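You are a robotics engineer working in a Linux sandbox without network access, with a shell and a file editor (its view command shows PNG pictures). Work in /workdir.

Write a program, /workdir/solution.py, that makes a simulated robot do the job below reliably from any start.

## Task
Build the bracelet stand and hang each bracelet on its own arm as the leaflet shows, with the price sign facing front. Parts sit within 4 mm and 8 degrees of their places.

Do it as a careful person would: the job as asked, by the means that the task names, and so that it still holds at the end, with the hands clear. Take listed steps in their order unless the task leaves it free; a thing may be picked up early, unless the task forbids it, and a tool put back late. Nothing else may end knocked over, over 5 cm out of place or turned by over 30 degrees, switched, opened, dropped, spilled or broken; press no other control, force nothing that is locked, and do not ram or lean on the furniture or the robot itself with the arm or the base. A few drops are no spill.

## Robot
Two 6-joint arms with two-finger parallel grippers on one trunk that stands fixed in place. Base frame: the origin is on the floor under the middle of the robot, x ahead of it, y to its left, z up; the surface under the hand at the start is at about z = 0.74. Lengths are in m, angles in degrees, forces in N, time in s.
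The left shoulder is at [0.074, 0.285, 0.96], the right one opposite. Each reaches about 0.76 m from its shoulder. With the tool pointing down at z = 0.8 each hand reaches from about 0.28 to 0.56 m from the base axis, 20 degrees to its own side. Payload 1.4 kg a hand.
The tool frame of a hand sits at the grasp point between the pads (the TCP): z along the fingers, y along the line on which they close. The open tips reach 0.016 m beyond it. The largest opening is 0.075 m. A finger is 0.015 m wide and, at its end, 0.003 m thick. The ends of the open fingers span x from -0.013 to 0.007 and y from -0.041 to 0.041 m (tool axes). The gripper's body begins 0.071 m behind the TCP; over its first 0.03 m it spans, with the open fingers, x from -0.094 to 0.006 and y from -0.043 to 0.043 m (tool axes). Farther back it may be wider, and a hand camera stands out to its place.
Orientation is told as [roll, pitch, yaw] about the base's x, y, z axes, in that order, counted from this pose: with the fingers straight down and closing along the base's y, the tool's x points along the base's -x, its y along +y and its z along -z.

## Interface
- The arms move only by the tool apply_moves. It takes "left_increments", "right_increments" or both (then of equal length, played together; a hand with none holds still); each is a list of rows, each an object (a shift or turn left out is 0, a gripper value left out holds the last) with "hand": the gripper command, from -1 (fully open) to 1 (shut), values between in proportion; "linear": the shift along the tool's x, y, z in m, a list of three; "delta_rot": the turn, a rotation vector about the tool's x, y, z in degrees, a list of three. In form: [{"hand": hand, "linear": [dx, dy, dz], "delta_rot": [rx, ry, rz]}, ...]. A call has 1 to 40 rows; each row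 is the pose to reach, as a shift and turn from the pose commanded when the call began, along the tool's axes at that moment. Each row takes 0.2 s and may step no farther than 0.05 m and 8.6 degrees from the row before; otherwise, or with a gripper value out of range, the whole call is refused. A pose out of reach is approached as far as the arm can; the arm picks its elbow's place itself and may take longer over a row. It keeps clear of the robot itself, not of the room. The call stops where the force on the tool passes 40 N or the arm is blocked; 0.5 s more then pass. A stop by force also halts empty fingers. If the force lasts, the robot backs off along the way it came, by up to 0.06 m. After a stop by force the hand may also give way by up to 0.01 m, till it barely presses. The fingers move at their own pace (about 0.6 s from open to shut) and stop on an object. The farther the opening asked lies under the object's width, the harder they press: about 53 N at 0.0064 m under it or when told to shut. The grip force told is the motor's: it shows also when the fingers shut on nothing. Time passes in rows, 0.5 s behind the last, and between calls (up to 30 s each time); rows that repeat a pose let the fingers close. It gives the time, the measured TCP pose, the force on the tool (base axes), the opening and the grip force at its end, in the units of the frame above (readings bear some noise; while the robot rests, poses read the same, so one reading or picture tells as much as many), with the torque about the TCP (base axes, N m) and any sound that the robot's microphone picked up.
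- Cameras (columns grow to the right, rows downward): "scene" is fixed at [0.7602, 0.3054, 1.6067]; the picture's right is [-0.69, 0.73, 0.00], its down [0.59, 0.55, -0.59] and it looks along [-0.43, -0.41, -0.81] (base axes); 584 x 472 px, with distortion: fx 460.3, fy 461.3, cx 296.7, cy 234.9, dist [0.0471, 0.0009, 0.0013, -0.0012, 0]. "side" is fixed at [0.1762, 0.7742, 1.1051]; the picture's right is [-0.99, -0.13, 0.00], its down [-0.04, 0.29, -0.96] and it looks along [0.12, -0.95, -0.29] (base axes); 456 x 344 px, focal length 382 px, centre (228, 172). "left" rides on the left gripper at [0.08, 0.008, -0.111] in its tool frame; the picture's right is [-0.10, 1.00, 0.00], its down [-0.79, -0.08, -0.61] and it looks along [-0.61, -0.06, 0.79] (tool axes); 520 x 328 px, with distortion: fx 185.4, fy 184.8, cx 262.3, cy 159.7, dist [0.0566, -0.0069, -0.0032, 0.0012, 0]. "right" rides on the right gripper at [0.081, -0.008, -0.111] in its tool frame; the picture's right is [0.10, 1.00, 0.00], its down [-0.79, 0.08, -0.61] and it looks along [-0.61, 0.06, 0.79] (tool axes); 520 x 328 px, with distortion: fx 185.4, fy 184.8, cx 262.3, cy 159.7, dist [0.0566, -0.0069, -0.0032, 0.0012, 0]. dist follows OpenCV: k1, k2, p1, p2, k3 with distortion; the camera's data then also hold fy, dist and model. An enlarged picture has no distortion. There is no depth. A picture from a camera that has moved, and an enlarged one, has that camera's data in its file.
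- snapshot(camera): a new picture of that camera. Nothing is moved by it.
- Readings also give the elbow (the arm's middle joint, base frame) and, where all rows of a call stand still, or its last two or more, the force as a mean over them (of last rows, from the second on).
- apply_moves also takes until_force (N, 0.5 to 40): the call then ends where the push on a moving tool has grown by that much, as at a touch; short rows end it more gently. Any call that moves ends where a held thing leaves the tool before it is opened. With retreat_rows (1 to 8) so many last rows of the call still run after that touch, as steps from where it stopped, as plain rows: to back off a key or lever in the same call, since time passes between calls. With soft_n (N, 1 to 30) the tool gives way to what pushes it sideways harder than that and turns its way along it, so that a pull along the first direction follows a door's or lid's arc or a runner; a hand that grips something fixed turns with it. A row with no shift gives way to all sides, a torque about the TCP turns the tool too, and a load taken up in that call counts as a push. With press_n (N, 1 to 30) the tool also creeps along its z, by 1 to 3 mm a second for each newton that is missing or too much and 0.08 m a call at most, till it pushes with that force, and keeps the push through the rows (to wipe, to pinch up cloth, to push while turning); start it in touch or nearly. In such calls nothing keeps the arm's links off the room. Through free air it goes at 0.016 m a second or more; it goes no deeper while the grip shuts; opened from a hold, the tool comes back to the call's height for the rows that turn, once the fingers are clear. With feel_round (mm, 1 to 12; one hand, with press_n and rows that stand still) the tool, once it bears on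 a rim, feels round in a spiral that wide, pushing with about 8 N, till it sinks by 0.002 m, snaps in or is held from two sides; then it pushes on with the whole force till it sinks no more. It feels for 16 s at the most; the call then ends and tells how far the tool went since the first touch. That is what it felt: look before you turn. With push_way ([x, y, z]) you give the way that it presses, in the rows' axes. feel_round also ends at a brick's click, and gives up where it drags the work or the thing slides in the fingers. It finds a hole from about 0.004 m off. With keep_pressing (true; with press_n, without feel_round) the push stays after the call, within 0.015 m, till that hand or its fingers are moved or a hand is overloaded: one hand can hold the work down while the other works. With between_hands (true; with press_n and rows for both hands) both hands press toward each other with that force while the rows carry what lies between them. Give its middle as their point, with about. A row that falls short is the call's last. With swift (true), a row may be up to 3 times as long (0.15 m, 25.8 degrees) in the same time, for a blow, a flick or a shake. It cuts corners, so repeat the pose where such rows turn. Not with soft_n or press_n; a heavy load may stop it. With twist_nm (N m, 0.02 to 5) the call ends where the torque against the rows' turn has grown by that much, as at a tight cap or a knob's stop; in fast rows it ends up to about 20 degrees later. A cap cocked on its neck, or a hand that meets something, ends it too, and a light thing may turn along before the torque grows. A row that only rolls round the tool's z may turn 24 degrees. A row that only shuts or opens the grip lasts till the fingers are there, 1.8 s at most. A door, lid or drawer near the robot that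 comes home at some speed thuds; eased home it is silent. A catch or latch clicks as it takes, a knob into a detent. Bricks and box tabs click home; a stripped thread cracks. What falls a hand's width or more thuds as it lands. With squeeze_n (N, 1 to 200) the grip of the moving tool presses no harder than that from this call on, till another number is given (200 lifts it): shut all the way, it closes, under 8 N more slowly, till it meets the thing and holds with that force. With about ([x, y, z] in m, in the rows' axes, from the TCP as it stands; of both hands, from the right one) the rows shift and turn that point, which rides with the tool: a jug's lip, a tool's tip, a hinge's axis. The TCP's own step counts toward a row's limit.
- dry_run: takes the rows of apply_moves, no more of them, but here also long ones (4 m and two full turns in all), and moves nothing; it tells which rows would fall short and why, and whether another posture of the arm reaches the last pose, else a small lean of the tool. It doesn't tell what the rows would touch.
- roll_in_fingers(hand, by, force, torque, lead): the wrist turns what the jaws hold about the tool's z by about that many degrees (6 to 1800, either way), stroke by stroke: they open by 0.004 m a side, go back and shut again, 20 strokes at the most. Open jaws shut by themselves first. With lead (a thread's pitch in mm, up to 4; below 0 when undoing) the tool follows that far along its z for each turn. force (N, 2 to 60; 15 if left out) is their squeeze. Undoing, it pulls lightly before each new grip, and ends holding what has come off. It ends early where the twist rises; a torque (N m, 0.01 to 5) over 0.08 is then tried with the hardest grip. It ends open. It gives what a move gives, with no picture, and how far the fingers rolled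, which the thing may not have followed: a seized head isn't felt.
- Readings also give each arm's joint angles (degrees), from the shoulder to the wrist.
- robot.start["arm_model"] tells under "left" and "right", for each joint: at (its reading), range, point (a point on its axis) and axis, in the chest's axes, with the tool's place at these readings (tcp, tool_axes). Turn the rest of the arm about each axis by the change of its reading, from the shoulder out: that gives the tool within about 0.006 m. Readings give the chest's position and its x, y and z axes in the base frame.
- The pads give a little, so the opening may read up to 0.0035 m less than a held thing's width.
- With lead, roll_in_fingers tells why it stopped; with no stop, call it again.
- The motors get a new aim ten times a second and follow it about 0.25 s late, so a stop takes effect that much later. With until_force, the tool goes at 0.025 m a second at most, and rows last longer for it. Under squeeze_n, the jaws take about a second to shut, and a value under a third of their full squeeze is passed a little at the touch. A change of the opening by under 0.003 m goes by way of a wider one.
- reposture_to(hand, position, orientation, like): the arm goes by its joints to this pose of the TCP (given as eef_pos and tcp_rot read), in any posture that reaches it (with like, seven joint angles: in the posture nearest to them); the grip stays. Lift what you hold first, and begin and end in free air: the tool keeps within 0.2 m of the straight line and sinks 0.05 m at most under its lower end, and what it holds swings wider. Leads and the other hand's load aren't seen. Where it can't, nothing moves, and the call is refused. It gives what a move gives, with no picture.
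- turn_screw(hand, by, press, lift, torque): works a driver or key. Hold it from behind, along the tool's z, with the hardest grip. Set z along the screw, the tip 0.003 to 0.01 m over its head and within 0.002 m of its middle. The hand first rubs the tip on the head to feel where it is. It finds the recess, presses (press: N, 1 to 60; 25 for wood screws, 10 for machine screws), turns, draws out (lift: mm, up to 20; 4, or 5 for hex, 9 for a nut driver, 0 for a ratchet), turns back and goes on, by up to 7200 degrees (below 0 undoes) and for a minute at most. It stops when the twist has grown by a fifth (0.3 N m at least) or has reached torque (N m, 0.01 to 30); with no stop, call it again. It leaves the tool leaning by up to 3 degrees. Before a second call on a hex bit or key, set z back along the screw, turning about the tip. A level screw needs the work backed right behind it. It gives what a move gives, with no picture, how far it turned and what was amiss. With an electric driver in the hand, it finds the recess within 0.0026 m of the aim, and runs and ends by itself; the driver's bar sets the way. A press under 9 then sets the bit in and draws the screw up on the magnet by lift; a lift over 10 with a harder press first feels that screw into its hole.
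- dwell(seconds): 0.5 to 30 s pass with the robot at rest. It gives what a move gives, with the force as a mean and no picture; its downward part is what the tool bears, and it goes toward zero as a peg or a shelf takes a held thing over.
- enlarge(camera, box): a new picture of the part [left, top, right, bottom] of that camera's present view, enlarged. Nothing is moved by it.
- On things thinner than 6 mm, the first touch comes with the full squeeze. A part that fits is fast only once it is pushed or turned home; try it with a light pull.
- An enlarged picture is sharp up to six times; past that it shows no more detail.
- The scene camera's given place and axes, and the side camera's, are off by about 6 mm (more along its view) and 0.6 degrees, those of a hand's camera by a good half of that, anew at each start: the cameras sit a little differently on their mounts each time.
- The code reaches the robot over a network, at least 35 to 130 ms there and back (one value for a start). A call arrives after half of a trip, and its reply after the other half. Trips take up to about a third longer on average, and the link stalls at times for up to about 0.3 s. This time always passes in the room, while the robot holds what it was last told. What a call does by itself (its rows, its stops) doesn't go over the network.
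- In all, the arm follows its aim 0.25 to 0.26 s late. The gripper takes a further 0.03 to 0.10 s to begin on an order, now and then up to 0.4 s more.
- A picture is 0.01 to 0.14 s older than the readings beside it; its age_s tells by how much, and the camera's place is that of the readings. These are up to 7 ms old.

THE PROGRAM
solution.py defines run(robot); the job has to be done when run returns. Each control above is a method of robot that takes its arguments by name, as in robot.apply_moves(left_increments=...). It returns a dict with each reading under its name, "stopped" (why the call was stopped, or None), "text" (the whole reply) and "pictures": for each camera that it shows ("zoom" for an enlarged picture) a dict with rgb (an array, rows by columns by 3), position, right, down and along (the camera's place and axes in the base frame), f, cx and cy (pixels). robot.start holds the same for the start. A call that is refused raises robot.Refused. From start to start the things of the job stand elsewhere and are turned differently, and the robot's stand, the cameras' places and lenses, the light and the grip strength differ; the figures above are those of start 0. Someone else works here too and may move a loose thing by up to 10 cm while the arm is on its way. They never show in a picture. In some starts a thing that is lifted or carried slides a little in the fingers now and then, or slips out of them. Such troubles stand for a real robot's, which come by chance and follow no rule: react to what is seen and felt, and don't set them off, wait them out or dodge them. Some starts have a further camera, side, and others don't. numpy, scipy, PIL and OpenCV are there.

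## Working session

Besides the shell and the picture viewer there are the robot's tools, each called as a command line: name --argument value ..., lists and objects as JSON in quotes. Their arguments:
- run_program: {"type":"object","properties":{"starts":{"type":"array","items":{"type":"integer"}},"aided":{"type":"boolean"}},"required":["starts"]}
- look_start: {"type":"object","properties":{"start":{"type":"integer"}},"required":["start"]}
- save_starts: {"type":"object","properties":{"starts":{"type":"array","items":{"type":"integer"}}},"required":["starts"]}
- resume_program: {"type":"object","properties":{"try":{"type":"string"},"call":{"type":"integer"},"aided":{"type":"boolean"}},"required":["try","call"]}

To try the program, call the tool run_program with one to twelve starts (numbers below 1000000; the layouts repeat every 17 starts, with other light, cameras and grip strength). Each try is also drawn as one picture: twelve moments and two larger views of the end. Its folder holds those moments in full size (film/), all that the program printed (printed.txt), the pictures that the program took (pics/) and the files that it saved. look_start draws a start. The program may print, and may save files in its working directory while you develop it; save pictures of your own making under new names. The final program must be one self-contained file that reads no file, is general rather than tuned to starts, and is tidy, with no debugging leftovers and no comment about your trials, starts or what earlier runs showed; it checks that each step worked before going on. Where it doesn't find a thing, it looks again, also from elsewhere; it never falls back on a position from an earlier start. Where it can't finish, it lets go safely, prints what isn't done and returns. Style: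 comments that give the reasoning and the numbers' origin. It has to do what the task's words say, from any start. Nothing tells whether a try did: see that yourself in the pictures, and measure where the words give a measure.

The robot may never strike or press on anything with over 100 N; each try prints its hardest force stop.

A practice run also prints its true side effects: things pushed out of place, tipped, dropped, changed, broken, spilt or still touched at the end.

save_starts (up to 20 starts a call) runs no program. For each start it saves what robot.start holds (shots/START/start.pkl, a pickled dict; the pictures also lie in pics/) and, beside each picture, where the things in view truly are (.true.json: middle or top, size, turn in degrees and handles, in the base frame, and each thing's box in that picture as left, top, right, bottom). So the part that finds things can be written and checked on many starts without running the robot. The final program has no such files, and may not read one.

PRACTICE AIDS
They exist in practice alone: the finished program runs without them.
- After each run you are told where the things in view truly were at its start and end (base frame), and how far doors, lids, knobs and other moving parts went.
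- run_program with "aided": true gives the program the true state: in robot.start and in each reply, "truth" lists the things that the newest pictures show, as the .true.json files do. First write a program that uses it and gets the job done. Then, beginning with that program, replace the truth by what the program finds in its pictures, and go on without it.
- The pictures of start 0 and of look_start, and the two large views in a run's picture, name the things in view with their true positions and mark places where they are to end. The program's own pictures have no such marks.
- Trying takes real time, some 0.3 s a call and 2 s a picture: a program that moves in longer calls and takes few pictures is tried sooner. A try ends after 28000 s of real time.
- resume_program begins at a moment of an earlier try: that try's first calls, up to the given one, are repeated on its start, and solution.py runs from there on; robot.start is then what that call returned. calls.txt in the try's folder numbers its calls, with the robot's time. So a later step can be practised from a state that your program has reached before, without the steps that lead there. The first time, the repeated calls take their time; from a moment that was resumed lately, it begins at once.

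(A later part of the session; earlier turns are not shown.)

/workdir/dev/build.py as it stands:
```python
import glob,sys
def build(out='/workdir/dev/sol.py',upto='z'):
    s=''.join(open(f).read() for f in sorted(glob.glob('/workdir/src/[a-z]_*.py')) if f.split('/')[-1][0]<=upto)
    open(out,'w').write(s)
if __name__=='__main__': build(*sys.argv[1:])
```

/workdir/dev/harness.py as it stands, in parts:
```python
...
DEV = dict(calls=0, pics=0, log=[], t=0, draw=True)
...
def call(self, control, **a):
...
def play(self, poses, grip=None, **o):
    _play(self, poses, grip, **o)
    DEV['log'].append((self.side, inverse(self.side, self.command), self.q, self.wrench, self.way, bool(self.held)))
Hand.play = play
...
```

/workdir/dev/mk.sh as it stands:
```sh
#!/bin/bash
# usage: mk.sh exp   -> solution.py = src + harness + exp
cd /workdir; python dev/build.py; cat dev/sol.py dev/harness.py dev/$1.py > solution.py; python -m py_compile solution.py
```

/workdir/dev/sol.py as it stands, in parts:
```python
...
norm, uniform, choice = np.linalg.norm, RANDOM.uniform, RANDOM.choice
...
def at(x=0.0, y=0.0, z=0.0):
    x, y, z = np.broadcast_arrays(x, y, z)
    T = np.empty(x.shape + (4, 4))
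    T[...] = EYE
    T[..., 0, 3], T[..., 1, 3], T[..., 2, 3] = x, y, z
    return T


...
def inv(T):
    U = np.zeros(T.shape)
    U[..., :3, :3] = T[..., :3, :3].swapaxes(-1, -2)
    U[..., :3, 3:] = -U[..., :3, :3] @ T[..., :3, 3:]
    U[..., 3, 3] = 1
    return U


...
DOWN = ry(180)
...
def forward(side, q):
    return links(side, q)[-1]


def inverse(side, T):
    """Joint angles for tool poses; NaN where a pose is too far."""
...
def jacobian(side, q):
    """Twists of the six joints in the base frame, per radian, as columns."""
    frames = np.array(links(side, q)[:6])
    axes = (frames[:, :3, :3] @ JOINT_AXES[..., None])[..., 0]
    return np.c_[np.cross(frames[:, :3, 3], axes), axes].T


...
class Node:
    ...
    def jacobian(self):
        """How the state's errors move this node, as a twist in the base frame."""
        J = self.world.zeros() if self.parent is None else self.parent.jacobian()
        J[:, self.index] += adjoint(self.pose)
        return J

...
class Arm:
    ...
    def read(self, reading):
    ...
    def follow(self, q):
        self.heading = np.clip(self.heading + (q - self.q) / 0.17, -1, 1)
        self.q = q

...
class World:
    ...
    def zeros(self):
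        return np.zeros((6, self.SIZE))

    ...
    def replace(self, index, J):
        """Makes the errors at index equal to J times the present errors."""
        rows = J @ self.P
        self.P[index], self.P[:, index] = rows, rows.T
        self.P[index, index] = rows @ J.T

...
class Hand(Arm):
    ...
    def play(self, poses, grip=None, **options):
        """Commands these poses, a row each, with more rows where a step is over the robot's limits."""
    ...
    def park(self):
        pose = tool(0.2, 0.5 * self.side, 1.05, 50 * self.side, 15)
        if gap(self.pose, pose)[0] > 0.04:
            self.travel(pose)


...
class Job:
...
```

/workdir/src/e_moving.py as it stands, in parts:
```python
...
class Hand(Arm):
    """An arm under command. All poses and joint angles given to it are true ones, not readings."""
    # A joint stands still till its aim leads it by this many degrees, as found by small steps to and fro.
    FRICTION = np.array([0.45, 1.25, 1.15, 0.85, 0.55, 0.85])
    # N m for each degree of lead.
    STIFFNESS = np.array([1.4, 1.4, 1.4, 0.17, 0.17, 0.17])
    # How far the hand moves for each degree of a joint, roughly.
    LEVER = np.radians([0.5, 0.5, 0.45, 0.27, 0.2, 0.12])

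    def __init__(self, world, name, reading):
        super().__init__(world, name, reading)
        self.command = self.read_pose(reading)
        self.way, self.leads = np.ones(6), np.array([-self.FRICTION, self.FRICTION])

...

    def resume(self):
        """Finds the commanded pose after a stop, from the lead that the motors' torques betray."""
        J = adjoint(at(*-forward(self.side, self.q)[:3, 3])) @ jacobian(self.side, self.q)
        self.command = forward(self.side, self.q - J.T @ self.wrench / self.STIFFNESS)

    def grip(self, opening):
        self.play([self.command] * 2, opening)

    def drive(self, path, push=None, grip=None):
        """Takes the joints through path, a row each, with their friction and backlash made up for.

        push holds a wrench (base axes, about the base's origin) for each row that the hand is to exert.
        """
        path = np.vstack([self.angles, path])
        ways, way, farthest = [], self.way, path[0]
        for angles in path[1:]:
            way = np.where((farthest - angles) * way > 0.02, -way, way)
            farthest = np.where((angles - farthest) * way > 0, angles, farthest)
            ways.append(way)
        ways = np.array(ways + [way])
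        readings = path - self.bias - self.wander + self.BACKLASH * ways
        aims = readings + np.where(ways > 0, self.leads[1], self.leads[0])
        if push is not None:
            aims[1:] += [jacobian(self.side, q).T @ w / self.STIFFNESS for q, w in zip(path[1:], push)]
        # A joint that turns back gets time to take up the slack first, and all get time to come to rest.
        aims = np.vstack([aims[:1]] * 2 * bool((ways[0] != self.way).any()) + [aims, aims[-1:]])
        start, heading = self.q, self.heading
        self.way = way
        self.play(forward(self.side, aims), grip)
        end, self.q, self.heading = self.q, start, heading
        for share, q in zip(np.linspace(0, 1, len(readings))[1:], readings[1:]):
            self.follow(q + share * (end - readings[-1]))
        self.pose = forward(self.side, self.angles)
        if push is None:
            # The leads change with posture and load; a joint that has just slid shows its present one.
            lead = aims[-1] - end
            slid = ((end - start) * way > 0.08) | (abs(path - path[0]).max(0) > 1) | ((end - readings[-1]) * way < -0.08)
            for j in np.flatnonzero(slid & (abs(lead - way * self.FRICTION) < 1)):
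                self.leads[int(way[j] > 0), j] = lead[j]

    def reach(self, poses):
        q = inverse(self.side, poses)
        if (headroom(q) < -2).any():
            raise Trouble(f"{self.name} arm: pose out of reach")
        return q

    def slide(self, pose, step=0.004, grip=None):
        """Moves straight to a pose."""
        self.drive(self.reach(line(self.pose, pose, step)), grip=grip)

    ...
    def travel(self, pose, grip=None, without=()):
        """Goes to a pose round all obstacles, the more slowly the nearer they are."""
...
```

```bash
cd /workdir; cat runs/014*/printed.txt | sed 's/cmd \(\[[^ ]* *[^ ]*\)[^]]*\]/cmd \1/'
```

```text
start cmd [-3. -3. q [-2.75 -1.48 -3.85 -1.22 -3.6  -4.38] lead [-0.25 -1.52  0.85 -1.78  0.6   1.38] creep [ 0.02 -0.07  0.04 -0.56  0.32  0.75]
up cmd [0. 0. q [-0.33 -1.05 -1.   -1.06 -0.92 -1.07] lead [0.33 1.05 1.   1.06 0.92 1.07] creep [0.12 0.01 0.09 0.02 0.26 0.11]
stair cmd [0.2 0.2 q [-0.2  -0.78 -0.77 -0.89 -0.62 -0.59] lead [0.4  0.98 0.97 1.09 0.82 0.79]
stair cmd [0.4 0.4 q [ 0.1  -0.73 -0.34 -0.79 -0.38 -0.33] lead [0.3  1.13 0.74 1.19 0.78 0.73]
stair cmd [0.6 0.6 q [ 0.28 -0.42 -0.22 -0.43 -0.3  -0.09] lead [0.32 1.02 0.82 1.03 0.9  0.69]
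stair cmd [0.8 0.8 q [ 0.37  0.02 -0.25 -0.24  0.08  0.07] lead [0.43 0.78 1.05 1.04 0.72 0.73]
stair cmd [0.5 0.5 q [ 0.34  0.01 -0.21 -0.27  0.06  0.05] lead [0.16 0.49 0.71 0.77 0.44 0.45]
stair cmd [0.2 0.2 q [ 0.29  0.01 -0.28 -0.19  0.09  0.09] lead [-0.09  0.19  0.48  0.39  0.11  0.11]
stair cmd [-0.1 -0.1 q [ 0.06 -0.04 -0.23 -0.22  0.   -0.01] lead [-0.16 -0.06  0.13  0.12 -0.1  -0.09]
stair cmd [-0.4 -0.4 q [ 0.05 -0.09 -0.15 -0.37  0.03 -0.01] lead [-0.45 -0.31 -0.25 -0.03 -0.43 -0.39]
stair cmd [-0.7 -0.7 q [-0.39 -0.11 -0.15 -0.39 -0.29 -0.08] lead [-0.31 -0.59 -0.55 -0.31 -0.41 -0.62]
stair cmd [-1. -1. q [-0.43 -0.09 -0.25 -0.3  -0.37 -0.24] lead [-0.57 -0.91 -0.75 -0.7  -0.63 -0.76]
stair cmd [-1.3 -1.3 q [-0.64 -0.19 -0.27 -0.37 -0.36 -0.42] lead [-0.66 -1.11 -1.03 -0.93 -0.94 -0.88]
stair cmd [-1.6 -1.6 q [-0.91 -0.26 -0.28 -0.46 -0.52 -0.61] lead [-0.69 -1.34 -1.32 -1.14 -1.08 -0.99]
stair cmd [-1.9 -1.9 q [-1.5  -1.   -0.41 -1.07 -1.32 -1.23] lead [-0.4  -0.9  -1.49 -0.83 -0.58 -0.67]
stair cmd [-2.2 -2.2 q [-1.6  -1.12 -1.1  -1.07 -1.31 -1.22] lead [-0.6  -1.08 -1.1  -1.13 -0.89 -0.98]
stair cmd [-2.5 -2.5 q [-2.08 -1.14 -1.56 -1.1  -1.95 -1.59] lead [-0.42 -1.36 -0.94 -1.4  -0.55 -0.91]
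stair cmd [-2.8 -2.8 q [-2.13 -1.5  -1.67 -1.34 -2.08 -1.98] lead [-0.67 -1.3  -1.13 -1.46 -0.72 -0.82]
stair cmd [-2.5 -2.5 q [-2.09 -1.52 -1.69 -1.54 -1.98 -1.95] lead [-0.41 -0.98 -0.81 -0.96 -0.52 -0.55]
stair cmd [-2.2 -2.2 q [-1.9  -1.5  -1.66 -1.57 -1.91 -1.89] lead [-0.3  -0.7  -0.54 -0.63 -0.29 -0.31]
stair cmd [-1.9 -1.9 q [-1.9  -1.5  -1.62 -1.61 -1.91 -1.89] lead [-0.   -0.4  -0.28 -0.29  0.01 -0.01]
stair cmd [-1.6 -1.6 q [-1.78 -1.46 -1.67 -1.52 -1.94 -1.82] lead [ 0.18 -0.14  0.07 -0.08  0.34  0.22]
stair cmd [-1.3 -1.3 q [-1.47 -1.5  -1.62 -1.55 -1.8  -1.86] lead [0.17 0.2  0.32 0.25 0.5  0.56]
stair cmd [-1. -1. q [-1.17 -1.43 -1.65 -1.48 -1.55 -1.77] lead [0.17 0.43 0.65 0.48 0.55 0.77]
stair cmd [-0.7 -0.7 q [-0.76 -1.45 -1.38 -1.49 -1.11 -1.13] lead [0.06 0.75 0.68 0.79 0.41 0.43]
stair cmd [-0.4 -0.4 q [-0.53 -1.47 -0.91 -1.51 -0.88 -1.13] lead [0.13 1.07 0.51 1.11 0.48 0.73]
stair cmd [-0.1 -0.1 q [-0.3  -1.18 -0.94 -1.31 -0.66 -0.61] lead [0.2  1.08 0.84 1.21 0.56 0.51]
stair cmd [0.2 0.2 q [-0.24 -0.95 -0.5  -0.87 -0.61 -0.56] lead [0.44 1.15 0.7  1.07 0.81 0.76]
stair cmd [0.5 0.5 q [ 0.48 -0.41 -0.34 -0.41  0.23 -0.01] lead [0.02 0.91 0.84 0.91 0.27 0.51]
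stair cmd [0.8 0.8 q [ 0.44 -0.03 -0.15  0.05  0.17  0.06] lead [0.36 0.83 0.95 0.75 0.63 0.74]
rev1 cmd [-2.4 -2.4 q [-1.9  -0.91 -1.52 -1.48 -1.72 -1.34] lead [-0.5  -1.49 -0.88 -0.92 -0.68 -1.06] creep [-0.03 -0.01 -0.05  0.01 -0.11 -0.03]
rev1 cmd [0.8 0.8 q [ 1.08  0.08 -0.37  0.01  0.55  0.4 ] lead [-0.28  0.72  1.17  0.79  0.25  0.4 ] creep [-0.01 -0.04  0.12 -0.1  -0.08 -0.08]
rev1 cmd [-2.4 -2.4 q [-1.84 -1.48 -1.67 -0.65 -1.78 -1.37] lead [-0.56 -0.92 -0.73 -1.75 -0.62 -1.03] creep [-0.02 -0.   -0.04 -0.01 -0.1  -0.02]
rev1 cmd [0.8 0.8 q [ 0.72 -0.12  0.16 -0.13  0.24  0.06] lead [0.08 0.92 0.64 0.93 0.56 0.74] creep [ 0.02 -0.01  0.07 -0.04  0.08  0.09]
rev4 cmd [-2.4 -2.4 q [-1.88 -1.31 -1.34 -1.29 -1.71 -1.56] lead [-0.52 -1.09 -1.06 -1.11 -0.69 -0.84] creep [ 0.04 -0.03 -0.01 -0.04  0.07 -0.03]
rev4 cmd [0.8 0.8 q [ 0.41 -0.04 -0.12 -0.09  0.03  0.14] lead [0.39 0.84 0.92 0.89 0.77 0.66] creep [ 0.01 -0.01  0.08 -0.07  0.01  0.01]
rev4 cmd [-2.4 -2.4 q [-1.86 -1.16 -1.44 -1.07 -1.47 -1.51] lead [-0.54 -1.24 -0.96 -1.33 -0.93 -0.89] creep [-0.01  0.01 -0.1   0.09 -0.01 -0.  ]
rev4 cmd [0.8 0.8 q [ 0.33 -0.53  0.22 -0.18 -0.02 -0.03] lead [0.47 1.33 0.58 0.98 0.82 0.83] creep [ 0.01  0.04  0.05 -0.06  0.03 -0.05]
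rev12 cmd [-2.4 -2.4 q [-1.89 -1.16 -0.96 -1.31 -1.69 -1.73] lead [-0.51 -1.24 -1.44 -1.09 -0.71 -0.67] creep [ 0.   -0.05  0.01 -0.08  0.03  0.01]
rev12 cmd [0.8 0.8 q [ 0.47 -0.12 -0.41  0.06 -0.07  0.17] lead [0.33 0.92 1.21 0.74 0.87 0.63] creep [-0.02  0.02  0.    0.06 -0.06  0.04]
rev12 cmd [-2.4 -2.4 q [-2.05 -1.44 -1.08 -1.43 -1.91 -1.5 ] lead [-0.35 -0.96 -1.32 -0.97 -0.49 -0.9 ] creep [ 0.05 -0.03 -0.02 -0.02  0.16  0.05]
rev12 cmd [0.8 0.8 q [ 0.47  0.07 -0.27 -0.25  0.3   0.05] lead [0.33 0.73 1.07 1.05 0.5  0.75] creep [-0.    0.05 -0.05  0.12 -0.03 -0.01]
uni cmd [ 0.14 q [-0.12 -0.89 -1.38  0.44 -0.32  1.28] lead [ 0.26  0.66  0.92 -0.93  0.64 -0.87] creep [ 0.02 -0.01  0.05 -0.04  0.02  0.02]
uni cmd [ 0.11 q [-0.17 -0.58 -1.05  1.86 -0.26  0.52] lead [ 0.28  0.81  1.1  -1.43  0.58 -1.02] creep [-0.02 -0.03  0.08 -0.07 -0.09 -0.09]
uni cmd [ 0.36 q [-0.03 -1.57 -0.81  0.97 -0.48  1.08] lead [ 0.39  1.11  1.04 -1.29  0.85 -1.04] creep [0.07 0.02 0.02 0.03 0.14 0.07]
uni cmd [-0.2  -0.08 q [-0.77 -0.91 -1.76  0.88 -0.69  0.96] lead [ 0.57  0.83  1.29 -1.26  0.86 -0.81] creep [0.07 0.04 0.03 0.   0.13 0.06]
uni cmd [ 0.12 q [ 0.01 -0.87 -0.46  1.77 -0.28  1.36] lead [ 0.1   0.76  0.96 -1.29  0.47 -1.21]
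uni cmd [ 0.19 q [-0.2  -0.85 -1.43  1.46 -0.69  0.7 ] lead [ 0.39  0.74  1.06 -1.23  0.72 -0.89]
uni cmd [-0.01  0.39 q [-0.43 -0.51 -0.58  1.03 -0.7   0.85] lead [ 0.41  0.9   1.02 -1.18  0.78 -1.02]
uni cmd [ 0.09 q [-0.38 -1.04 -1.31  1.74 -0.99  1.03] lead [ 0.47  0.87  1.2  -1.35  0.71 -0.9 ]
uni cmd [-0.42  0.33 q [-0.98 -0.76 -0.36  0.69 -0.74  0.33] lead [ 0.56  1.09  0.64 -0.95  1.12 -0.77]
uni cmd [-0.16 -0.35 q [-0.58 -1.44 -0.82  1.33 -0.98  0.48] lead [ 0.42  1.09  0.77 -1.03  0.71 -0.93]
```

```bash
cd /workdir; cat > dev/exp2.py <<'E'
def run(robot):
    DEV['robot']=robot
    job=Job(robot); W=job.world; h=W.arms[1]
    q0=np.array([25.,0,110,25,15,30]); c=inverse(h.side,h.command)
    out=[]
    def go(path,tag,**o):
        last=h.q.copy(); P=forward(h.side,last); h.play(forward(h.side,np.array(path)),**o)
        print(tag,'dq',h.q-last,'lead',path[-1]-h.q,'dx',(forward(h.side,h.q)-P)[:3,3]*1e3, 'dt %.1f'%(DEV['t']-DEV.get('t0',0))); DEV['t0']=DEV['t']
    W.arms[0].park()
    go(np.linspace(c,q0-3,20),'start'); go(np.linspace(q0-3,q0,10),'up')
    for k in range(6): go([q0]*2,'zero')
    q=q0.copy()
    for j,d,n in ((0,.1,14),(3,.15,12),(1,.1,12)):
        for k in range(n):
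            q=q+np.eye(6)[j]*d; go([q]*2,f'J{j+1}')
    T=forward(h.side,q); go(inverse(h.side,at(z=-np.linspace(0,.02,6))@T),'down'); T=at(z=-.02)@T
    for k in range(12):
        T=at(z=-.001)@T; go([inverse(h.side,T)]*2,'z')
E
dev/mk.sh exp2
```

```text
(no output)
```

run_program --starts '[3]'

```text
start 3: the program ran to its end; ended at 74 s after 60 calls; force stops 0; side effects: none; picture: runs/015_start3/film.png
truly, at the start (base frame, m): stand base middle [0.349, -0.124, 0.753], turned -96.0 degrees; short post middle [0.666, -0.324, 0.785], turned -137.0 degrees; linen bracelet bar middle [0.399, 0.131, 0.756], turned -90.0 degrees; medium post middle [0.469, -0.301, 0.818], turned -97.0 degrees; linen bracelet bar middle [0.451, 0.212, 0.756], turned 92.0 degrees; tall post middle [0.451, -0.44, 0.846], turned -97.0 degrees; linen bracelet bar middle [0.517, 0.218, 0.756], turned -88.0 degrees; red stone bracelet middle [0.258, -0.402, 0.786], turned -87.0 degrees; orange stone bracelet middle [0.268, 0.095, 0.786], turned -80.0 degrees; green stone bracelet middle [0.259, 0.149, 0.786], turned -80.0 degrees; black stone bracelet middle [0.253, -0.292, 0.786], turned -87.0 degrees; blue stone bracelet middle [0.255, -0.347, 0.786], turned -87.0 degrees; pink stone bracelet middle [0.278, 0.038, 0.786], turned -80.0 degrees; bracelet price sign middle [0.398, -0.322, 0.779], turned -97.0 degrees; ring cone middle [0.595, -0.289, 0.776], turned -142.0 degrees; bracelet holder middle [0.268, 0.094, 0.754], turned -80.0 degrees
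truly, at the end (base frame, m): stand base middle [0.349, -0.124, 0.753], turned -96.0 degrees; short post middle [0.666, -0.324, 0.785], turned -137.0 degrees; linen bracelet bar middle [0.399, 0.131, 0.756], turned -90.0 degrees; medium post middle [0.469, -0.301, 0.818], turned -97.0 degrees; linen bracelet bar middle [0.451, 0.212, 0.756], turned 92.0 degrees; tall post middle [0.451, -0.44, 0.846], turned -97.0 degrees; linen bracelet bar middle [0.517, 0.218, 0.756], turned -88.0 degrees; red stone bracelet middle [0.258, -0.402, 0.786], turned -87.0 degrees; orange stone bracelet middle [0.268, 0.095, 0.786], turned -80.0 degrees; green stone bracelet middle [0.259, 0.149, 0.786], turned -80.0 degrees; black stone bracelet middle [0.253, -0.292, 0.786], turned -87.0 degrees; blue stone bracelet middle [0.255, -0.347, 0.786], turned -87.0 degrees; pink stone bracelet middle [0.278, 0.038, 0.786], turned -80.0 degrees; bracelet price sign middle [0.398, -0.322, 0.779], turned -97.0 degrees; ring cone middle [0.595, -0.289, 0.776], turned -142.0 degrees; parts block middle [0.426, -0.371, 0.752], turned -97.0 degrees
 lead [0.04 1.03 0.34 0.88 0.14 0.41] dx [-0.1 -0.  -0.1] dt 1.0
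J2 dq [-0.01  0.1  -0.04  0.02 -0.05  0.04] lead [0.05 1.03 0.38 0.86 0.19 0.37] dx [ 0.1  0.2 -0.5] dt 1.1
J2 dq [-0.02  0.32  0.06  0.55 -0.06 -0.08] lead [0.07 0.81 0.32 0.31 0.25 0.44] dx [-1.7 -0.9 -4. ] dt 1.0
J2 dq [-0.02 -0.01  0.03 -0.03 -0.01 -0.01] lead [0.09 0.92 0.28 0.34 0.26 0.45] dx [ 0.  -0.1 -0.1] dt 1.0
J2 dq [ 0.01 -0.02  0.04 -0.02  0.01  0.01] lead [0.08 1.04 0.25 0.36 0.26 0.45] dx [-0.1  0.  -0.1] dt 1.1
J2 dq [ 0.02  0.01  0.01 -0.02  0.01  0.01] lead [0.06 1.12 0.24 0.38 0.25 0.44] dx [-0.   0.1 -0.1] dt 1.0
J2 dq [ 0.04  0.14 -0.17  0.17  0.07  0.09] lead [0.03 1.09 0.4  0.21 0.18 0.35] dx [ 0.1  0.2 -0.2] dt 1.0
J2 dq [-0.01  0.27  0.05 -0.08 -0.07 -0.04] lead [0.04 0.92 0.35 0.29 0.25 0.38] dx [ 0.2  0.2 -2. ] dt 1.0
J2 dq [ 0.    0.03  0.02 -0.02  0.02 -0.06] lead [0.04 0.99 0.32 0.31 0.23 0.45] dx [ 0.  -0.1 -0.3] dt 1.0
J2 dq [0.   0.27 0.03 0.02 0.1  0.06] lead [0.03 0.83 0.3  0.3  0.13 0.39] dx [ 0.1 -0.2 -2. ] dt 1.1
down dq [ 0.06  0.35  3.32 -2.93 -0.07  0.02] lead [-0.02  1.22  0.82 -1.37  0.2   0.36] dx [ -3.2  -0.9 -17.8] dt 1.8
z dq [-0.09  0.13  0.01 -0.39 -0.   -0.04] lead [ 0.07  1.14  1.   -1.2   0.21  0.4 ] dx [ 1.5 -0.   0. ] dt 1.0
z dq [ 0.1  -0.08  0.38 -0.16  0.04  0.06] lead [-0.03  1.26  0.8  -1.27  0.17  0.34] dx [-1.2  0.1 -1.6] dt 1.1
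z dq [-0.01 -0.02  0.07 -0.19 -0.04 -0.06] lead [-0.02  1.33  0.92 -1.32  0.21  0.41] dx [0.3 0.2 0.1] dt 1.0
z dq [-0.02  0.02  0.3  -0.21 -0.04 -0.03] lead [-0.    1.36  0.8  -1.34  0.26  0.44] dx [-0.5 -0.3 -1.7] dt 1.2
z dq [ 0.03  0.02 -0.   -0.13  0.05  0.04] lead [-0.03  1.39  0.98 -1.43  0.21  0.4 ] dx [0.4 0.3 0.2] dt 1.0
z dq [-0.06  0.19 -0.01 -0.22 -0.06  0.02] lead [ 0.03  1.24  1.17 -1.44  0.27  0.38] dx [ 0.9  0.2 -0.7] dt 1.0
z dq [ 0.07  0.21  0.18 -0.35  0.07 -0.01] lead [-0.05  1.08  1.17 -1.33  0.2   0.39] dx [ 0.3  0.5 -1.8] dt 1.1
z dq [-0.02  0.03  0.32 -0.35 -0.02 -0.02] lead [-0.02  1.11  1.03 -1.21  0.21  0.41] dx [-0.1 -0.2 -1.5] dt 1.0
z dq [ 0.04  0.05  0.22 -0.13  0.06  0.09] lead [-0.06  1.11  0.99 -1.31  0.15  0.32] dx [-0.5 -0.1 -1.5] dt 1.0
z dq [-0.01  0.02  0.1  -0.26 -0.05 -0.07] lead [-0.05  1.15  1.06 -1.29  0.2   0.39] dx [ 0.4  0.2 -0.2] dt 1.1
z dq [ 0.02  0.05  0.23 -0.27  0.02  0.02] lead [-0.07  1.16  1.01 -1.24  0.18  0.37] dx [-0.1  0.1 -1.2] dt 1.0
z dq [-0.08  0.21 -0.03 -0.23 -0.07  0.  ] lead [ 0.01  1.    1.22 -1.25  0.25  0.37] dx [ 1.   0.1 -0.7] dt 1.1
```

```bash
cd /workdir; head -42 runs/015*/printed.txt
```

```text
start dq [ 58.75  -6.75   2.37 -47.58  11.11  61.22] lead [-0.25 -1.52  0.85 -1.78  0.6   1.38] dx [211.1 324.1  79.4] dt 11.8
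up dq [2.24 0.5  2.78 0.18 2.5  3.29] lead [0.51 0.98 1.07 1.04 1.11 1.08] dx [-12.2   7.3 -22.9] dt 2.6
zero dq [ 0.04 -0.    0.07 -0.01  0.12  0.04] lead [0.47 0.99 1.   1.05 0.99 1.04] dx [-0.2 -0.1 -0.4] dt 1.0
zero dq [0.06 0.01 0.04 0.02 0.13 0.05] lead [0.41 0.98 0.96 1.03 0.86 0.99] dx [-0.2  0.  -0.3] dt 1.0
zero dq [-0.01  0.04 -0.05  0.09 -0.05  0.05] lead [0.42 0.94 1.01 0.94 0.91 0.94] dx [-0.1  0.1 -0.2] dt 1.0
zero dq [ 0.01 -0.02  0.06 -0.04  0.01  0.01] lead [0.41 0.95 0.95 0.98 0.9  0.94] dx [-0.1 -0.  -0.2] dt 1.1
zero dq [-0.01 -0.02  0.05 -0.04 -0.08 -0.07] lead [0.41 0.97 0.91 1.03 0.98 1.01] dx [-0.1  0.1 -0.1] dt 1.0
zero dq [ 0.05  0.02 -0.    0.04  0.13  0.05] lead [0.36 0.95 0.91 0.99 0.86 0.96] dx [-0.1  0.  -0.2] dt 1.1
J1 dq [-0.01  0.04 -0.05  0.09 -0.05  0.05] lead [0.47 0.91 0.96 0.9  0.91 0.91] dx [-0.1  0.1 -0.2] dt 1.0
J1 dq [ 0.27  0.02 -0.03  0.06  0.2   0.19] lead [0.3  0.89 0.99 0.84 0.71 0.73] dx [-0.6  1.4  0. ] dt 1.0
J1 dq [ 0.06 -0.01  0.07 -0.06  0.05  0.04] lead [0.34 0.9  0.91 0.9  0.66 0.68] dx [-0.2  0.3 -0.3] dt 1.0
J1 dq [ 0.05 -0.02  0.06 -0.04  0.03  0.03] lead [0.39 0.91 0.85 0.93 0.63 0.65] dx [-0.2  0.2 -0.2] dt 1.0
J1 dq [ 0.1  -0.01  0.05 -0.02  0.08  0.07] lead [0.38 0.92 0.81 0.96 0.55 0.58] dx [-0.3  0.5 -0.2] dt 1.1
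J1 dq [ 0.24  0.01  0.03 -0.02  0.1   0.1 ] lead [0.24 0.91 0.78 0.97 0.45 0.48] dx [-0.6  1.4 -0.2] dt 1.0
J1 dq [ 0.1   0.01 -0.01  0.05  0.09  0.01] lead [0.24 0.9  0.79 0.92 0.36 0.47] dx [-0.3  0.4 -0.1] dt 1.0
J1 dq [ 0.09 -0.01  0.03  0.01  0.01 -0.06] lead [0.25 0.9  0.76 0.91 0.35 0.53] dx [-0.4  0.5 -0.2] dt 1.1
J1 dq [ 0.01  0.09 -0.12  0.17  0.05  0.07] lead [0.34 0.81 0.88 0.74 0.3  0.45] dx [-0.  -0.  -0.2] dt 1.0
J1 dq [ 0.14 -0.05  0.09 -0.04  0.03  0.03] lead [0.29 0.86 0.79 0.78 0.27 0.42] dx [-0.6  0.8 -0.2] dt 1.0
J1 dq [ 0.1  -0.02  0.07 -0.07 -0.07 -0.07] lead [0.29 0.87 0.73 0.84 0.34 0.49] dx [-0.4  0.8 -0.2] dt 1.0
J1 dq [ 0.26 -0.01  0.06 -0.03  0.04  0.04] lead [0.13 0.89 0.67 0.88 0.3  0.45] dx [-0.8  1.6 -0.2] dt 1.1
J1 dq [ 0.05  0.02 -0.01  0.04  0.12  0.05] lead [0.18 0.86 0.67 0.83 0.17 0.4 ] dx [-0.1  0.  -0.2] dt 1.0
J1 dq [ 0.07 -0.02  0.04 -0.03 -0.02 -0.02] lead [0.21 0.88 0.63 0.86 0.19 0.42] dx [-0.3  0.5 -0.1] dt 1.0
J4 dq [-0.03  0.15 -0.11  0.32 -0.12 -0.03] lead [0.24 0.73 0.75 0.7  0.31 0.45] dx [-0.5 -0.1 -1.1] dt 1.0
J4 dq [ 0.01 -0.02  0.06 -0.04  0.01  0.01] lead [0.23 0.75 0.69 0.89 0.31 0.45] dx [-0.1 -0.  -0.2] dt 1.0
J4 dq [-0.01 -0.03  0.05 -0.02 -0.01 -0.01] lead [0.24 0.78 0.64 1.06 0.31 0.45] dx [-0.1 -0.1 -0.1] dt 1.1
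J4 dq [ 0.02 -0.03  0.23 -0.02  0.07  0.02] lead [0.22 0.81 0.41 1.24 0.25 0.43] dx [-0.7 -0.4 -1.3] dt 1.0
J4 dq [ 0.08  0.08 -0.08  0.54  0.01  0.04] lead [0.14 0.72 0.49 0.85 0.23 0.39] dx [-1.5 -0.1 -1.4] dt 1.0
J4 dq [ 0.04 -0.02  0.07 -0.01  0.04 -0.03] lead [0.1  0.75 0.42 1.01 0.19 0.42] dx [-0.3  0.  -0.3] dt 1.1
J4 dq [-0.01 -0.03  0.05 -0.02 -0.01 -0.01] lead [0.11 0.77 0.37 1.18 0.19 0.43] dx [-0.1 -0.1 -0.1] dt 1.0
J4 dq [-0.04  0.03 -0.05  0.8  -0.06  0.01] lead [0.15 0.75 0.41 0.54 0.26 0.42] dx [-2.2 -1.2 -1.9] dt 1.0
J4 dq [ 0.05 -0.02  0.04 -0.01  0.03  0.03] lead [0.1  0.76 0.38 0.7  0.22 0.39] dx [-0.2  0.2 -0.1] dt 1.1
J4 dq [-0.02 -0.01  0.03 -0.03 -0.01 -0.01] lead [0.12 0.77 0.35 0.87 0.23 0.4 ] dx [ 0.  -0.1 -0.1] dt 1.0
J4 dq [ 0.02  0.05 -0.1   0.34  0.04  0.01] lead [0.1  0.72 0.45 0.68 0.2  0.39] dx [-0.7 -0.3 -0.5] dt 1.0
J4 dq [ 0.01 -0.02  0.04 -0.02  0.01  0.01] lead [0.09 0.74 0.41 0.85 0.19 0.39] dx [-0.1  0.  -0.1] dt 1.0
J2 dq [-0.02 -0.03  0.06 -0.05 -0.09 -0.09] lead [0.11 0.87 0.35 0.9  0.28 0.47] dx [-0.1  0.  -0.1] dt 1.1
J2 dq [ 0.02  0.01  0.03 -0.04  0.01  0.01] lead [0.09 0.96 0.32 0.94 0.26 0.46] dx [-0.   0.1 -0.2] dt 1.0
J2 dq [ 0.05  0.02 -0.03  0.06  0.12  0.05] lead [0.04 1.03 0.34 0.88 0.14 0.41] dx [-0.1 -0.  -0.1] dt 1.0
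J2 dq [-0.01  0.1  -0.04  0.02 -0.05  0.04] lead [0.05 1.03 0.38 0.86 0.19 0.37] dx [ 0.1  0.2 -0.5] dt 1.1
J2 dq [-0.02  0.32  0.06  0.55 -0.06 -0.08] lead [0.07 0.81 0.32 0.31 0.25 0.44] dx [-1.7 -0.9 -4. ] dt 1.0
J2 dq [-0.02 -0.01  0.03 -0.03 -0.01 -0.01] lead [0.09 0.92 0.28 0.34 0.26 0.45] dx [ 0.  -0.1 -0.1] dt 1.0
J2 dq [ 0.01 -0.02  0.04 -0.02  0.01  0.01] lead [0.08 1.04 0.25 0.36 0.26 0.45] dx [-0.1  0.  -0.1] dt 1.1
J2 dq [ 0.02  0.01  0.01 -0.02  0.01  0.01] lead [0.06 1.12 0.24 0.38 0.25 0.44] dx [-0.   0.1 -0.1] dt 1.0
```

```bash
cd /workdir; cat > dev/exp2.py <<'E'
def run(robot):
    DEV['robot']=robot
    job=Job(robot); W=job.world; h=W.arms[1]
    q0=np.array([25.,0,110,25,15,30]); c=inverse(h.side,h.command)
    out=[]
    def go(path,tag,**o):
        last=h.q.copy(); P=forward(h.side,last); h.play(forward(h.side,np.array(path)),**o)
        print(tag,'dq',h.q-last,'lead',path[-1]-h.q)
    W.arms[0].park()
    go(np.linspace(c,q0-3,20),'start'); go(np.linspace(q0-3,q0,10),'up')
    q=q0.copy()
    for k in range(12):
        q=q+.12; go([q-1,q,q],'detour')
    for k in range(8): go([q-1,q,q],'same')
    for k in range(8):
        q=q+.12; go([q+np.array([-1,0,0,0,0,0]),q,q],'detourJ1')
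    for k in range(8):
        q=q+.12; go([q,q,q],'plain')
E
dev/mk.sh exp2
```

```text
(no output)
```

run_program --starts '[4]'

```text
start 4: the program ran to its end; ended at 57 s after 39 calls; force stops 0; side effects: none; picture: runs/016_start4/film.png
truly, at the start (base frame, m): stand base middle [0.373, -0.04, 0.753], turned -98.0 degrees; short post middle [0.592, -0.12, 0.785], turned 94.0 degrees; linen bracelet bar middle [0.423, 0.193, 0.756], turned -88.0 degrees; medium post middle [0.553, -0.271, 0.818], turned -103.0 degrees; linen bracelet bar middle [0.492, 0.222, 0.756], turned -82.0 degrees; tall post middle [0.521, -0.407, 0.846], turned -103.0 degrees; linen bracelet bar middle [0.591, 0.087, 0.756], turned -88.0 degrees; red stone bracelet middle [0.336, -0.367, 0.786], turned -68.0 degrees; orange stone bracelet middle [0.319, 0.223, 0.786], turned -70.0 degrees; green stone bracelet middle [0.3, 0.275, 0.786], turned -70.0 degrees; black stone bracelet middle [0.294, -0.265, 0.786], turned -68.0 degrees; blue stone bracelet middle [0.315, -0.316, 0.786], turned -68.0 degrees; pink stone bracelet middle [0.338, 0.169, 0.786], turned -70.0 degrees; bracelet price sign middle [0.48, -0.284, 0.779], turned -103.0 degrees; ring cone middle [0.64, -0.279, 0.776], turned 77.0 degrees; bracelet holder middle [0.319, 0.222, 0.754], turned -70.0 degrees
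truly, at the end (base frame, m): stand base middle [0.373, -0.04, 0.753], turned -98.0 degrees; short post middle [0.592, -0.12, 0.785], turned 94.0 degrees; linen bracelet bar middle [0.423, 0.193, 0.756], turned -88.0 degrees; medium post middle [0.553, -0.271, 0.818], turned -103.0 degrees; linen bracelet bar middle [0.492, 0.222, 0.756], turned -82.0 degrees; tall post middle [0.521, -0.407, 0.846], turned -103.0 degrees; linen bracelet bar middle [0.591, 0.087, 0.756], turned -88.0 degrees; red stone bracelet middle [0.336, -0.367, 0.786], turned -68.0 degrees; orange stone bracelet middle [0.319, 0.223, 0.786], turned -70.0 degrees; green stone bracelet middle [0.3, 0.275, 0.786], turned -70.0 degrees; black stone bracelet middle [0.294, -0.265, 0.786], turned -68.0 degrees; blue stone bracelet middle [0.315, -0.316, 0.786], turned -68.0 degrees; pink stone bracelet middle [0.338, 0.169, 0.786], turned -70.0 degrees; bracelet price sign middle [0.48, -0.284, 0.779], turned -103.0 degrees; ring cone middle [0.64, -0.279, 0.776], turned 77.0 degrees; bracelet holder middle [0.315, -0.317, 0.754], turned -68.0 degrees
lead [0.38 1.18 0.58 1.02 1.   0.64]
detour dq [ 0.    0.24 -0.04  0.18 -0.02  0.05] lead [0.49 1.07 0.74 0.96 1.14 0.71]
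detour dq [ 0.    0.21  0.03  0.34  0.05 -0.01] lead [0.61 0.97 0.82 0.75 1.21 0.84]
detour dq [ 0.26 -0.07  0.95 -0.16  0.18  0.22] lead [ 0.47  1.16 -0.    1.03  1.15  0.74]
detour dq [ 0.19  0.23 -0.01  0.07  0.29  0.1 ] lead [0.39 1.05 0.13 1.08 0.98 0.76]
detour dq [0.18 0.05 0.22 0.06 0.15 0.12] lead [0.34 1.12 0.03 1.14 0.96 0.76]
same dq [-0.04  0.01 -0.    0.14 -0.07  0.21] lead [0.37 1.11 0.03 1.   1.03 0.56]
same dq [ 0.03  0.06  0.06 -0.08  0.04 -0.04] lead [ 0.34  1.05 -0.03  1.07  0.99  0.59]
same dq [ 0.01  0.1  -0.11  0.15  0.04  0.07] lead [0.33 0.95 0.08 0.93 0.95 0.52]
same dq [-0.01 -0.02  0.07 -0.05 -0.01 -0.01] lead [0.34 0.97 0.01 0.98 0.95 0.53]
same dq [ 0.03  0.01 -0.01  0.09  0.12 -0.03] lead [0.31 0.96 0.01 0.89 0.83 0.56]
same dq [ 0.01 -0.02  0.04 -0.02  0.01  0.01] lead [ 0.3   0.97 -0.03  0.91  0.83  0.55]
same dq [-0.03  0.05 -0.1   0.13 -0.07  0.02] lead [0.33 0.92 0.07 0.78 0.9  0.53]
same dq [-0.02 -0.01  0.03 -0.03 -0.01 -0.01] lead [0.35 0.93 0.04 0.81 0.91 0.54]
detourJ1 dq [ 0.06  0.09 -0.04  0.48  0.2   0.04] lead [0.41 0.96 0.2  0.45 0.83 0.62]
detourJ1 dq [ 0.27  0.21  0.04 -0.01  0.19  0.07] lead [0.26 0.87 0.28 0.58 0.76 0.67]
detourJ1 dq [ 0.04 -0.06  0.08  0.12  0.26  0.14] lead [0.34 1.05 0.32 0.59 0.61 0.65]
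detourJ1 dq [ 0.03  0.21 -0.1   0.13  0.    0.13] lead [0.43 0.95 0.54 0.58 0.73 0.64]
detourJ1 dq [ 0.13  0.3   0.15  0.13 -0.04  0.22] lead [0.42 0.77 0.51 0.57 0.89 0.53]
detourJ1 dq [ 0.27 -0.03  0.13 -0.11  0.18  0.02] lead [0.27 0.93 0.5  0.8  0.83 0.63]
detourJ1 dq [-0.02  0.02  0.44  0.14  0.1   0.02] lead [0.41 1.03 0.18 0.78 0.85 0.73]
detourJ1 dq [ 0.21 -0.    0.09 -0.1   0.21  0.06] lead [0.32 1.16 0.21 1.   0.77 0.8 ]
plain dq [ 0.06  0.27 -0.08  0.29 -0.04  0.12] lead [0.38 1.01 0.4  0.82 0.92 0.8 ]
plain dq [ 0.06  0.01  0.25 -0.07  0.09  0.05] lead [0.43 1.12 0.28 1.02 0.95 0.87]
plain dq [0.42 0.27 0.06 0.16 0.5  0.49] lead [0.14 0.97 0.34 0.97 0.57 0.5 ]
plain dq [-0.03  0.05 -0.03  0.35 -0.05 -0.  ] lead [0.29 1.04 0.49 0.74 0.74 0.63]
plain dq [ 0.03  0.02  0.01  0.01  0.04 -0.04] lead [0.38 1.14 0.6  0.85 0.82 0.79]
plain dq [ 0.09  0.07  0.2  -0.01 -0.01  0.03] lead [0.41 1.19 0.52 0.98 0.94 0.88]
plain dq [ 0.25  0.2   0.17 -0.05  0.36  0.3 ] lead [0.28 1.11 0.47 1.14 0.71 0.7 ]
plain dq [-0.01  0.06  0.2   0.12 -0.04  0.01] lead [0.41 1.17 0.4  1.14 0.86 0.81]
```

```bash
cd /workdir; head -12 runs/016*/printed.txt
```

```text
start dq [ 51.53  -8.25  17.55 -61.06   9.81  54.54] lead [ 0.1  -1.12  0.75 -1.87  1.16  1.29]
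up dq [2.69 0.77 3.04 0.09 2.83 3.29] lead [0.41 1.11 0.71 1.03 1.32 1.  ]
detour dq [-0.02  0.16  0.01  0.21  0.17  0.31] lead [0.55 1.07 0.81 0.95 1.27 0.81]
detour dq [0.11 0.12 0.06 0.22 0.28 0.1 ] lead [0.56 1.06 0.87 0.84 1.12 0.83]
detour dq [ 0.22 -0.04  0.41  0.08  0.15  0.15] lead [0.46 1.23 0.58 0.88 1.09 0.8 ]
detour dq [0.1  0.19 0.15 0.06 0.12 0.19] lead [0.49 1.15 0.55 0.94 1.09 0.74]
detour dq [0.12 0.03 0.26 0.01 0.04 0.01] lead [0.49 1.25 0.41 1.05 1.18 0.84]
detour dq [0.35 0.3  0.02 0.26 0.41 0.27] lead [0.26 1.07 0.51 0.92 0.88 0.7 ]
detour dq [-0.    0.    0.05  0.01  0.01  0.18] lead [0.38 1.18 0.58 1.02 1.   0.64]
detour dq [ 0.    0.24 -0.04  0.18 -0.02  0.05] lead [0.49 1.07 0.74 0.96 1.14 0.71]
detour dq [ 0.    0.21  0.03  0.34  0.05 -0.01] lead [0.61 0.97 0.82 0.75 1.21 0.84]
detour dq [ 0.26 -0.07  0.95 -0.16  0.18  0.22] lead [ 0.47  1.16 -0.    1.03  1.15  0.74]
```

```bash
cd /workdir; python - <<'E'
p='src/e_moving.py'; s=open(p).read()
a=s.index('    def resume(self):'); b=s.index('    def reach(self')
s=s[:a]+'''    def resume(self):
        """After a stop the command is known no more; it is near where the arm has come to rest."""
        self.command = forward(self.side, self.q + self.leads.mean(0))

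    def grip(self, opening):
        self.play([self.command] * 2, opening)

    def drive(self, path, push=None, grip=None, relax=True):
        """Takes the joints through path, a row each, with their friction and backlash made up for.

        push holds a wrench (base axes, about the base's origin) for each row that the hand is to exert.
        """
        path = np.vstack([self.angles, path])
        # Each row aims ahead the way that its joint will go next. A joint with nowhere to go is let be.
        ways, way, farthest = np.zeros(path.shape), np.zeros(6), path[0]
        for k in range(len(path) - 1, -1, -1):
            ahead = path[k + 1:] - path[k]
            first = (abs(ahead) > 0.05).argmax(0) if len(ahead) else None
            ways[k] = 0 if first is None else np.sign(ahead[first, range(6)]) * (abs(ahead).max(0) > 0.05)
        for k in range(1, len(path)):
            ways[k] = np.where(ways[k], ways[k], ways[k - 1])
        headings = np.where(ways, ways, self.heading)
        readings = path - self.bias - self.wander + self.BACKLASH * headings
        middle, half = self.leads.mean(0), np.ptp(self.leads, axis=0) / 2
        aims = readings + middle + half * ways
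        if push is not None:
            aims[1:] += [jacobian(self.side, q).T @ w / self.STIFFNESS for q, w in zip(path[1:], push)]
        start, heading = self.q, self.heading
        # The joints get time to take up the slack and to arrive; then the lead is taken off, lest they creep.
        self.play(forward(self.side, np.vstack([aims[:1], aims, aims[-1:], aims[-1:]] + [readings[-1] + middle] * relax)), grip)
        end, self.q, self.heading = self.q, start, heading
        for share, q in zip(np.linspace(0, 1, len(readings))[1:], readings[1:]):
            self.follow(q + share * (end - readings[-1]))
        self.pose = forward(self.side, self.angles)
        if push is None:
            # The leads change with posture and load; a joint that has just slid shows its present one.
            for j in np.flatnonzero(abs(end - start) > 0.15):
                k = int(ways[-1, j] > 0)
                self.leads[k, j] += 0.3 * np.clip(aims[-1, j] - end[j] - self.leads[k, j], -0.8, 0.8) * abs(ways[-1, j])

    def creep(self, change):
        """Moves the joints by up to some tenths of a degree, with leads too small to break them loose."""
        lead = 0.75 * np.sign(change) * np.ptp(self.leads, axis=0) / 2
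        rows = np.minimum(change / (lead + 1e-9) * self.CREEP / 0.2, 38)
        on = np.arange(int(rows.max()) + 2)[:, None] < rows - 0.5
        gone = change * np.minimum(np.arange(len(on))[:, None], rows) * 0.2 * lead / (self.CREEP * change + 1e-12)
        self.play(forward(self.side, self.q + gone + self.leads.mean(0) + on * lead))

'''+s[b:]
s=s.replace('''    # N m for each''','''    # Under a smaller lead it creeps, by that lead in so many seconds.
    CREEP = np.array([25, 200, 40, 100, 20, 40])
    # N m for each''')
s=s.replace('''        self.way, self.leads = np.ones(6), np.array([-self.FRICTION, self.FRICTION])''','''        self.leads = np.array([-self.FRICTION, self.FRICTION]) + self.SAG''')
s=s.replace('''FRICTION = np.array([0.45, 1.25, 1.15, 0.85, 0.55, 0.85])''','''FRICTION, SAG = np.array([0.42, 1.1, 1.0, 1.15, 0.75, 0.85]), np.array([0, -0.15, -0.25, -0.15, 0, 0])''')
open(p,'w').write(s)
p='dev/harness.py'; s=open(p).read()
s=s.replace("self.wrench, self.way, bool","self.wrench, self.heading, bool")
open(p,'w').write(s)
E
cat > dev/exp2.py <<'E'
def run(robot):
    DEV['robot']=robot
    job=Job(robot); W=job.world; h=W.arms[1]
    q0=np.array([25.,0,110,25,15,30])
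    W.arms[0].park(); h.travel(forward(-1,q0))
    for k in range(14):
        T=at(*uniform(-.02,.02,3))@forward(-1,q0); q=h.q.copy(); h.slide(T)
        print('slide miss',h.angles-inverse(-1,T),(h.pose-T)[:3,3]*1e3)
    print(h.leads)
    for k in range(10):
        c=np.array([1,1,1,1,1,1.])*(1 if k%4<2 else -1); q=h.q.copy(); t=time.time(); h.creep(c)
        lead=.75*np.ptp(h.leads,axis=0)/2
        print('creep',h.q-q,'tau',lead*7.6/abs(h.q-q),'%.1f'%(time.time()-t))
    q=h.q.copy();t=time.time(); W.call('dwell',seconds=20); print('dwell',h.q-q,time.time()-t)
    T=forward(-1,q0+3); 
    from scipy.spatial.transform import Rotation as R
    e=R.from_matrix((T@inv(DOWN))[:3,:3]).as_euler('xyz',degrees=True)
    t=time.time(); r=W.call('reposture_to',hand='right',position=T[:3,3].tolist(),orientation=e.tolist()); print('repost',q0+3-h.q,time.time()-t,r['t']); h.command=T
    for k in range(4):
        T=at(*uniform(-.02,.02,3))@forward(-1,q0); q=h.q.copy(); h.slide(T)
        print('slide miss',h.angles-inverse(-1,T),(h.pose-T)[:3,3]*1e3)
E
dev/mk.sh exp2
```

```text
(no output)
```

run_program --starts '[4]'

```text
start 4: the program ran to its end; ended at 177 s after 32 calls; force stops 0; side effects: none; picture: runs/017_start4/film.png
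truly, at the start (base frame, m): stand base middle [0.373, -0.04, 0.753], turned -98.0 degrees; short post middle [0.592, -0.12, 0.785], turned 94.0 degrees; linen bracelet bar middle [0.423, 0.193, 0.756], turned -88.0 degrees; medium post middle [0.553, -0.271, 0.818], turned -103.0 degrees; linen bracelet bar middle [0.492, 0.222, 0.756], turned -82.0 degrees; tall post middle [0.521, -0.407, 0.846], turned -103.0 degrees; linen bracelet bar middle [0.591, 0.087, 0.756], turned -88.0 degrees; red stone bracelet middle [0.336, -0.367, 0.786], turned -68.0 degrees; orange stone bracelet middle [0.319, 0.223, 0.786], turned -70.0 degrees; green stone bracelet middle [0.3, 0.275, 0.786], turned -70.0 degrees; black stone bracelet middle [0.294, -0.265, 0.786], turned -68.0 degrees; blue stone bracelet middle [0.315, -0.316, 0.786], turned -68.0 degrees; pink stone bracelet middle [0.338, 0.169, 0.786], turned -70.0 degrees; bracelet price sign middle [0.48, -0.284, 0.779], turned -103.0 degrees; ring cone middle [0.64, -0.279, 0.776], turned 77.0 degrees; bracelet holder middle [0.319, 0.222, 0.754], turned -70.0 degrees
truly, at the end (base frame, m): stand base middle [0.373, -0.04, 0.753], turned -98.0 degrees; short post middle [0.592, -0.12, 0.785], turned 94.0 degrees; linen bracelet bar middle [0.423, 0.193, 0.756], turned -88.0 degrees; medium post middle [0.553, -0.271, 0.818], turned -103.0 degrees; linen bracelet bar middle [0.492, 0.222, 0.756], turned -82.0 degrees; tall post middle [0.521, -0.407, 0.846], turned -103.0 degrees; linen bracelet bar middle [0.591, 0.087, 0.756], turned -88.0 degrees; red stone bracelet middle [0.336, -0.367, 0.786], turned -68.0 degrees; orange stone bracelet middle [0.319, 0.223, 0.786], turned -70.0 degrees; green stone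 bracelet middle [0.3, 0.275, 0.786], turned -70.0 degrees; black stone bracelet middle [0.294, -0.265, 0.786], turned -68.0 degrees; blue stone bracelet middle [0.315, -0.316, 0.786], turned -68.0 degrees; pink stone bracelet middle [0.338, 0.169, 0.786], turned -70.0 degrees; bracelet price sign middle [0.48, -0.284, 0.779], turned -103.0 degrees; ring cone middle [0.64, -0.279, 0.776], turned 77.0 degrees; parts block middle [0.504, -0.336, 0.752], turned -103.0 degrees
slide miss [ 0.05 -0.12  0.12 -0.43 -0.02 -0.07] [0.7  0.69 1.08]
slide miss [ 0.02 -0.04  0.23 -0.43 -0.28  0.15] [ 0.16  1.3  -0.35]
slide miss [-0.24  0.04  0.06 -0.06 -0.22 -0.3 ] [ 0.44 -1.24 -0.63]
slide miss [ 0.06 -0.27  0.2  -0.09  0.08  0.02] [-0.66 -0.06  0.83]
slide miss [ 0.05 -0.06  0.   -0.05  0.19  0.13] [ 0.18 -0.08  0.6 ]
slide miss [-0.05  0.02 -0.33  0.4  -0.01  0.28] [ 0.09 -0.1   1.21]
slide miss [ 0.05  0.05 -0.15  0.07  0.16  0.07] [0.42 0.14 0.57]
slide miss [-0.08  0.2  -0.17 -0.19  0.11 -0.02] [ 1.63 -0.12  0.37]
slide miss [-0.   -0.04  0.3  -0.29  0.06  0.19] [-0.02 -0.11 -1.04]
slide miss [ 0.01  0.04  0.07 -0.12 -0.16  0.11] [-0.03  0.67 -0.54]
slide miss [-0.06  0.1  -0.26  0.37 -0.03 -0.17] [-0.04 -0.47  0.16]
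slide miss [-0.03  0.21 -0.28  0.28 -0.07 -0.11] [ 0.29 -0.01 -0.29]
slide miss [-0.12 -0.   -0.16  0.18 -0.34 -0.26] [-0.09 -0.1   0.49]
slide miss [ 0.03  0.05 -0.18  0.06 -0.18 -0.44] [0.18 0.59 0.61]
[[-0.4  -1.39 -1.27 -1.23 -0.74 -0.67]
 [ 0.47  0.99  0.99  1.03  1.01  0.81]]
creep [ 0.01  0.01  0.37 -0.03 -0.09 -0.02] tau [176.55 537.9   17.31 251.63  57.68 211.23] 3.5
creep [0.09 0.08 0.19 0.09 0.17 0.07] tau [28.84 85.72 33.74 72.89 29.39 61.17] 3.2
creep [-0.15 -0.03 -0.49  0.05 -0.11 -0.03] tau [ 17.13 202.91  13.18 121.69  45.86 149.08] 3.4
creep [-0.09 -0.02 -0.29 -0.11 -0.05 -0.05] tau [ 28.12 400.74  21.87  56.48  95.71  85.73] 3.3
creep [ 0.05 -0.02  0.12  0.09  0.16  0.11] tau [ 54.34 400.05  52.52  69.07  31.73  38.05] 3.4
creep [0.23 0.07 0.07 0.07 0.06 0.27] tau [11.   99.06 87.28 86.82 79.82 15.87] 3.3
creep [-0.06 -0.06 -0.41 -0.03 -0.13  0.01] tau [ 38.25 108.88  15.65 192.9   37.09 404.39] 3.5
creep [-0.06 -0.1  -0.61 -0.02 -0.12 -0.11] tau [ 42.34  68.08  10.57 322.29  42.29  39.89] 3.6
creep [ 0.07  0.08  0.14 -0.01  0.17  0.13] tau [ 35.3   84.57  46.88 457.35  28.55  32.47] 3.3
creep [ 0.04 -0.03  0.2   0.15 -0.03  0.19] tau [ 70.71 205.7   32.7   42.44 144.57  21.75] 3.1
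dwell [ 0.1  -0.06  0.02 -0.04  0.05 -0.05] 7.159181356430054
repost [0.41 0.8  0.54 1.77 1.5  1.13] 0.7600171566009521 164.2
slide miss [ 0.09 -0.08 -0.21  0.04  0.12  0.22] [0.5  0.67 1.98]
slide miss [ 0.11 -0.07  0.22 -0.12  0.29  0.41] [-0.41  0.07 -0.57]
slide miss [ 0.17  0.03 -0.14 -0.02  0.12 -0.05] [0.15 1.03 0.79]
slide miss [ 0.04  0.03  0.17 -0.06  0.03 -0.1 ] [-0.52 -0.15 -1.21]
```

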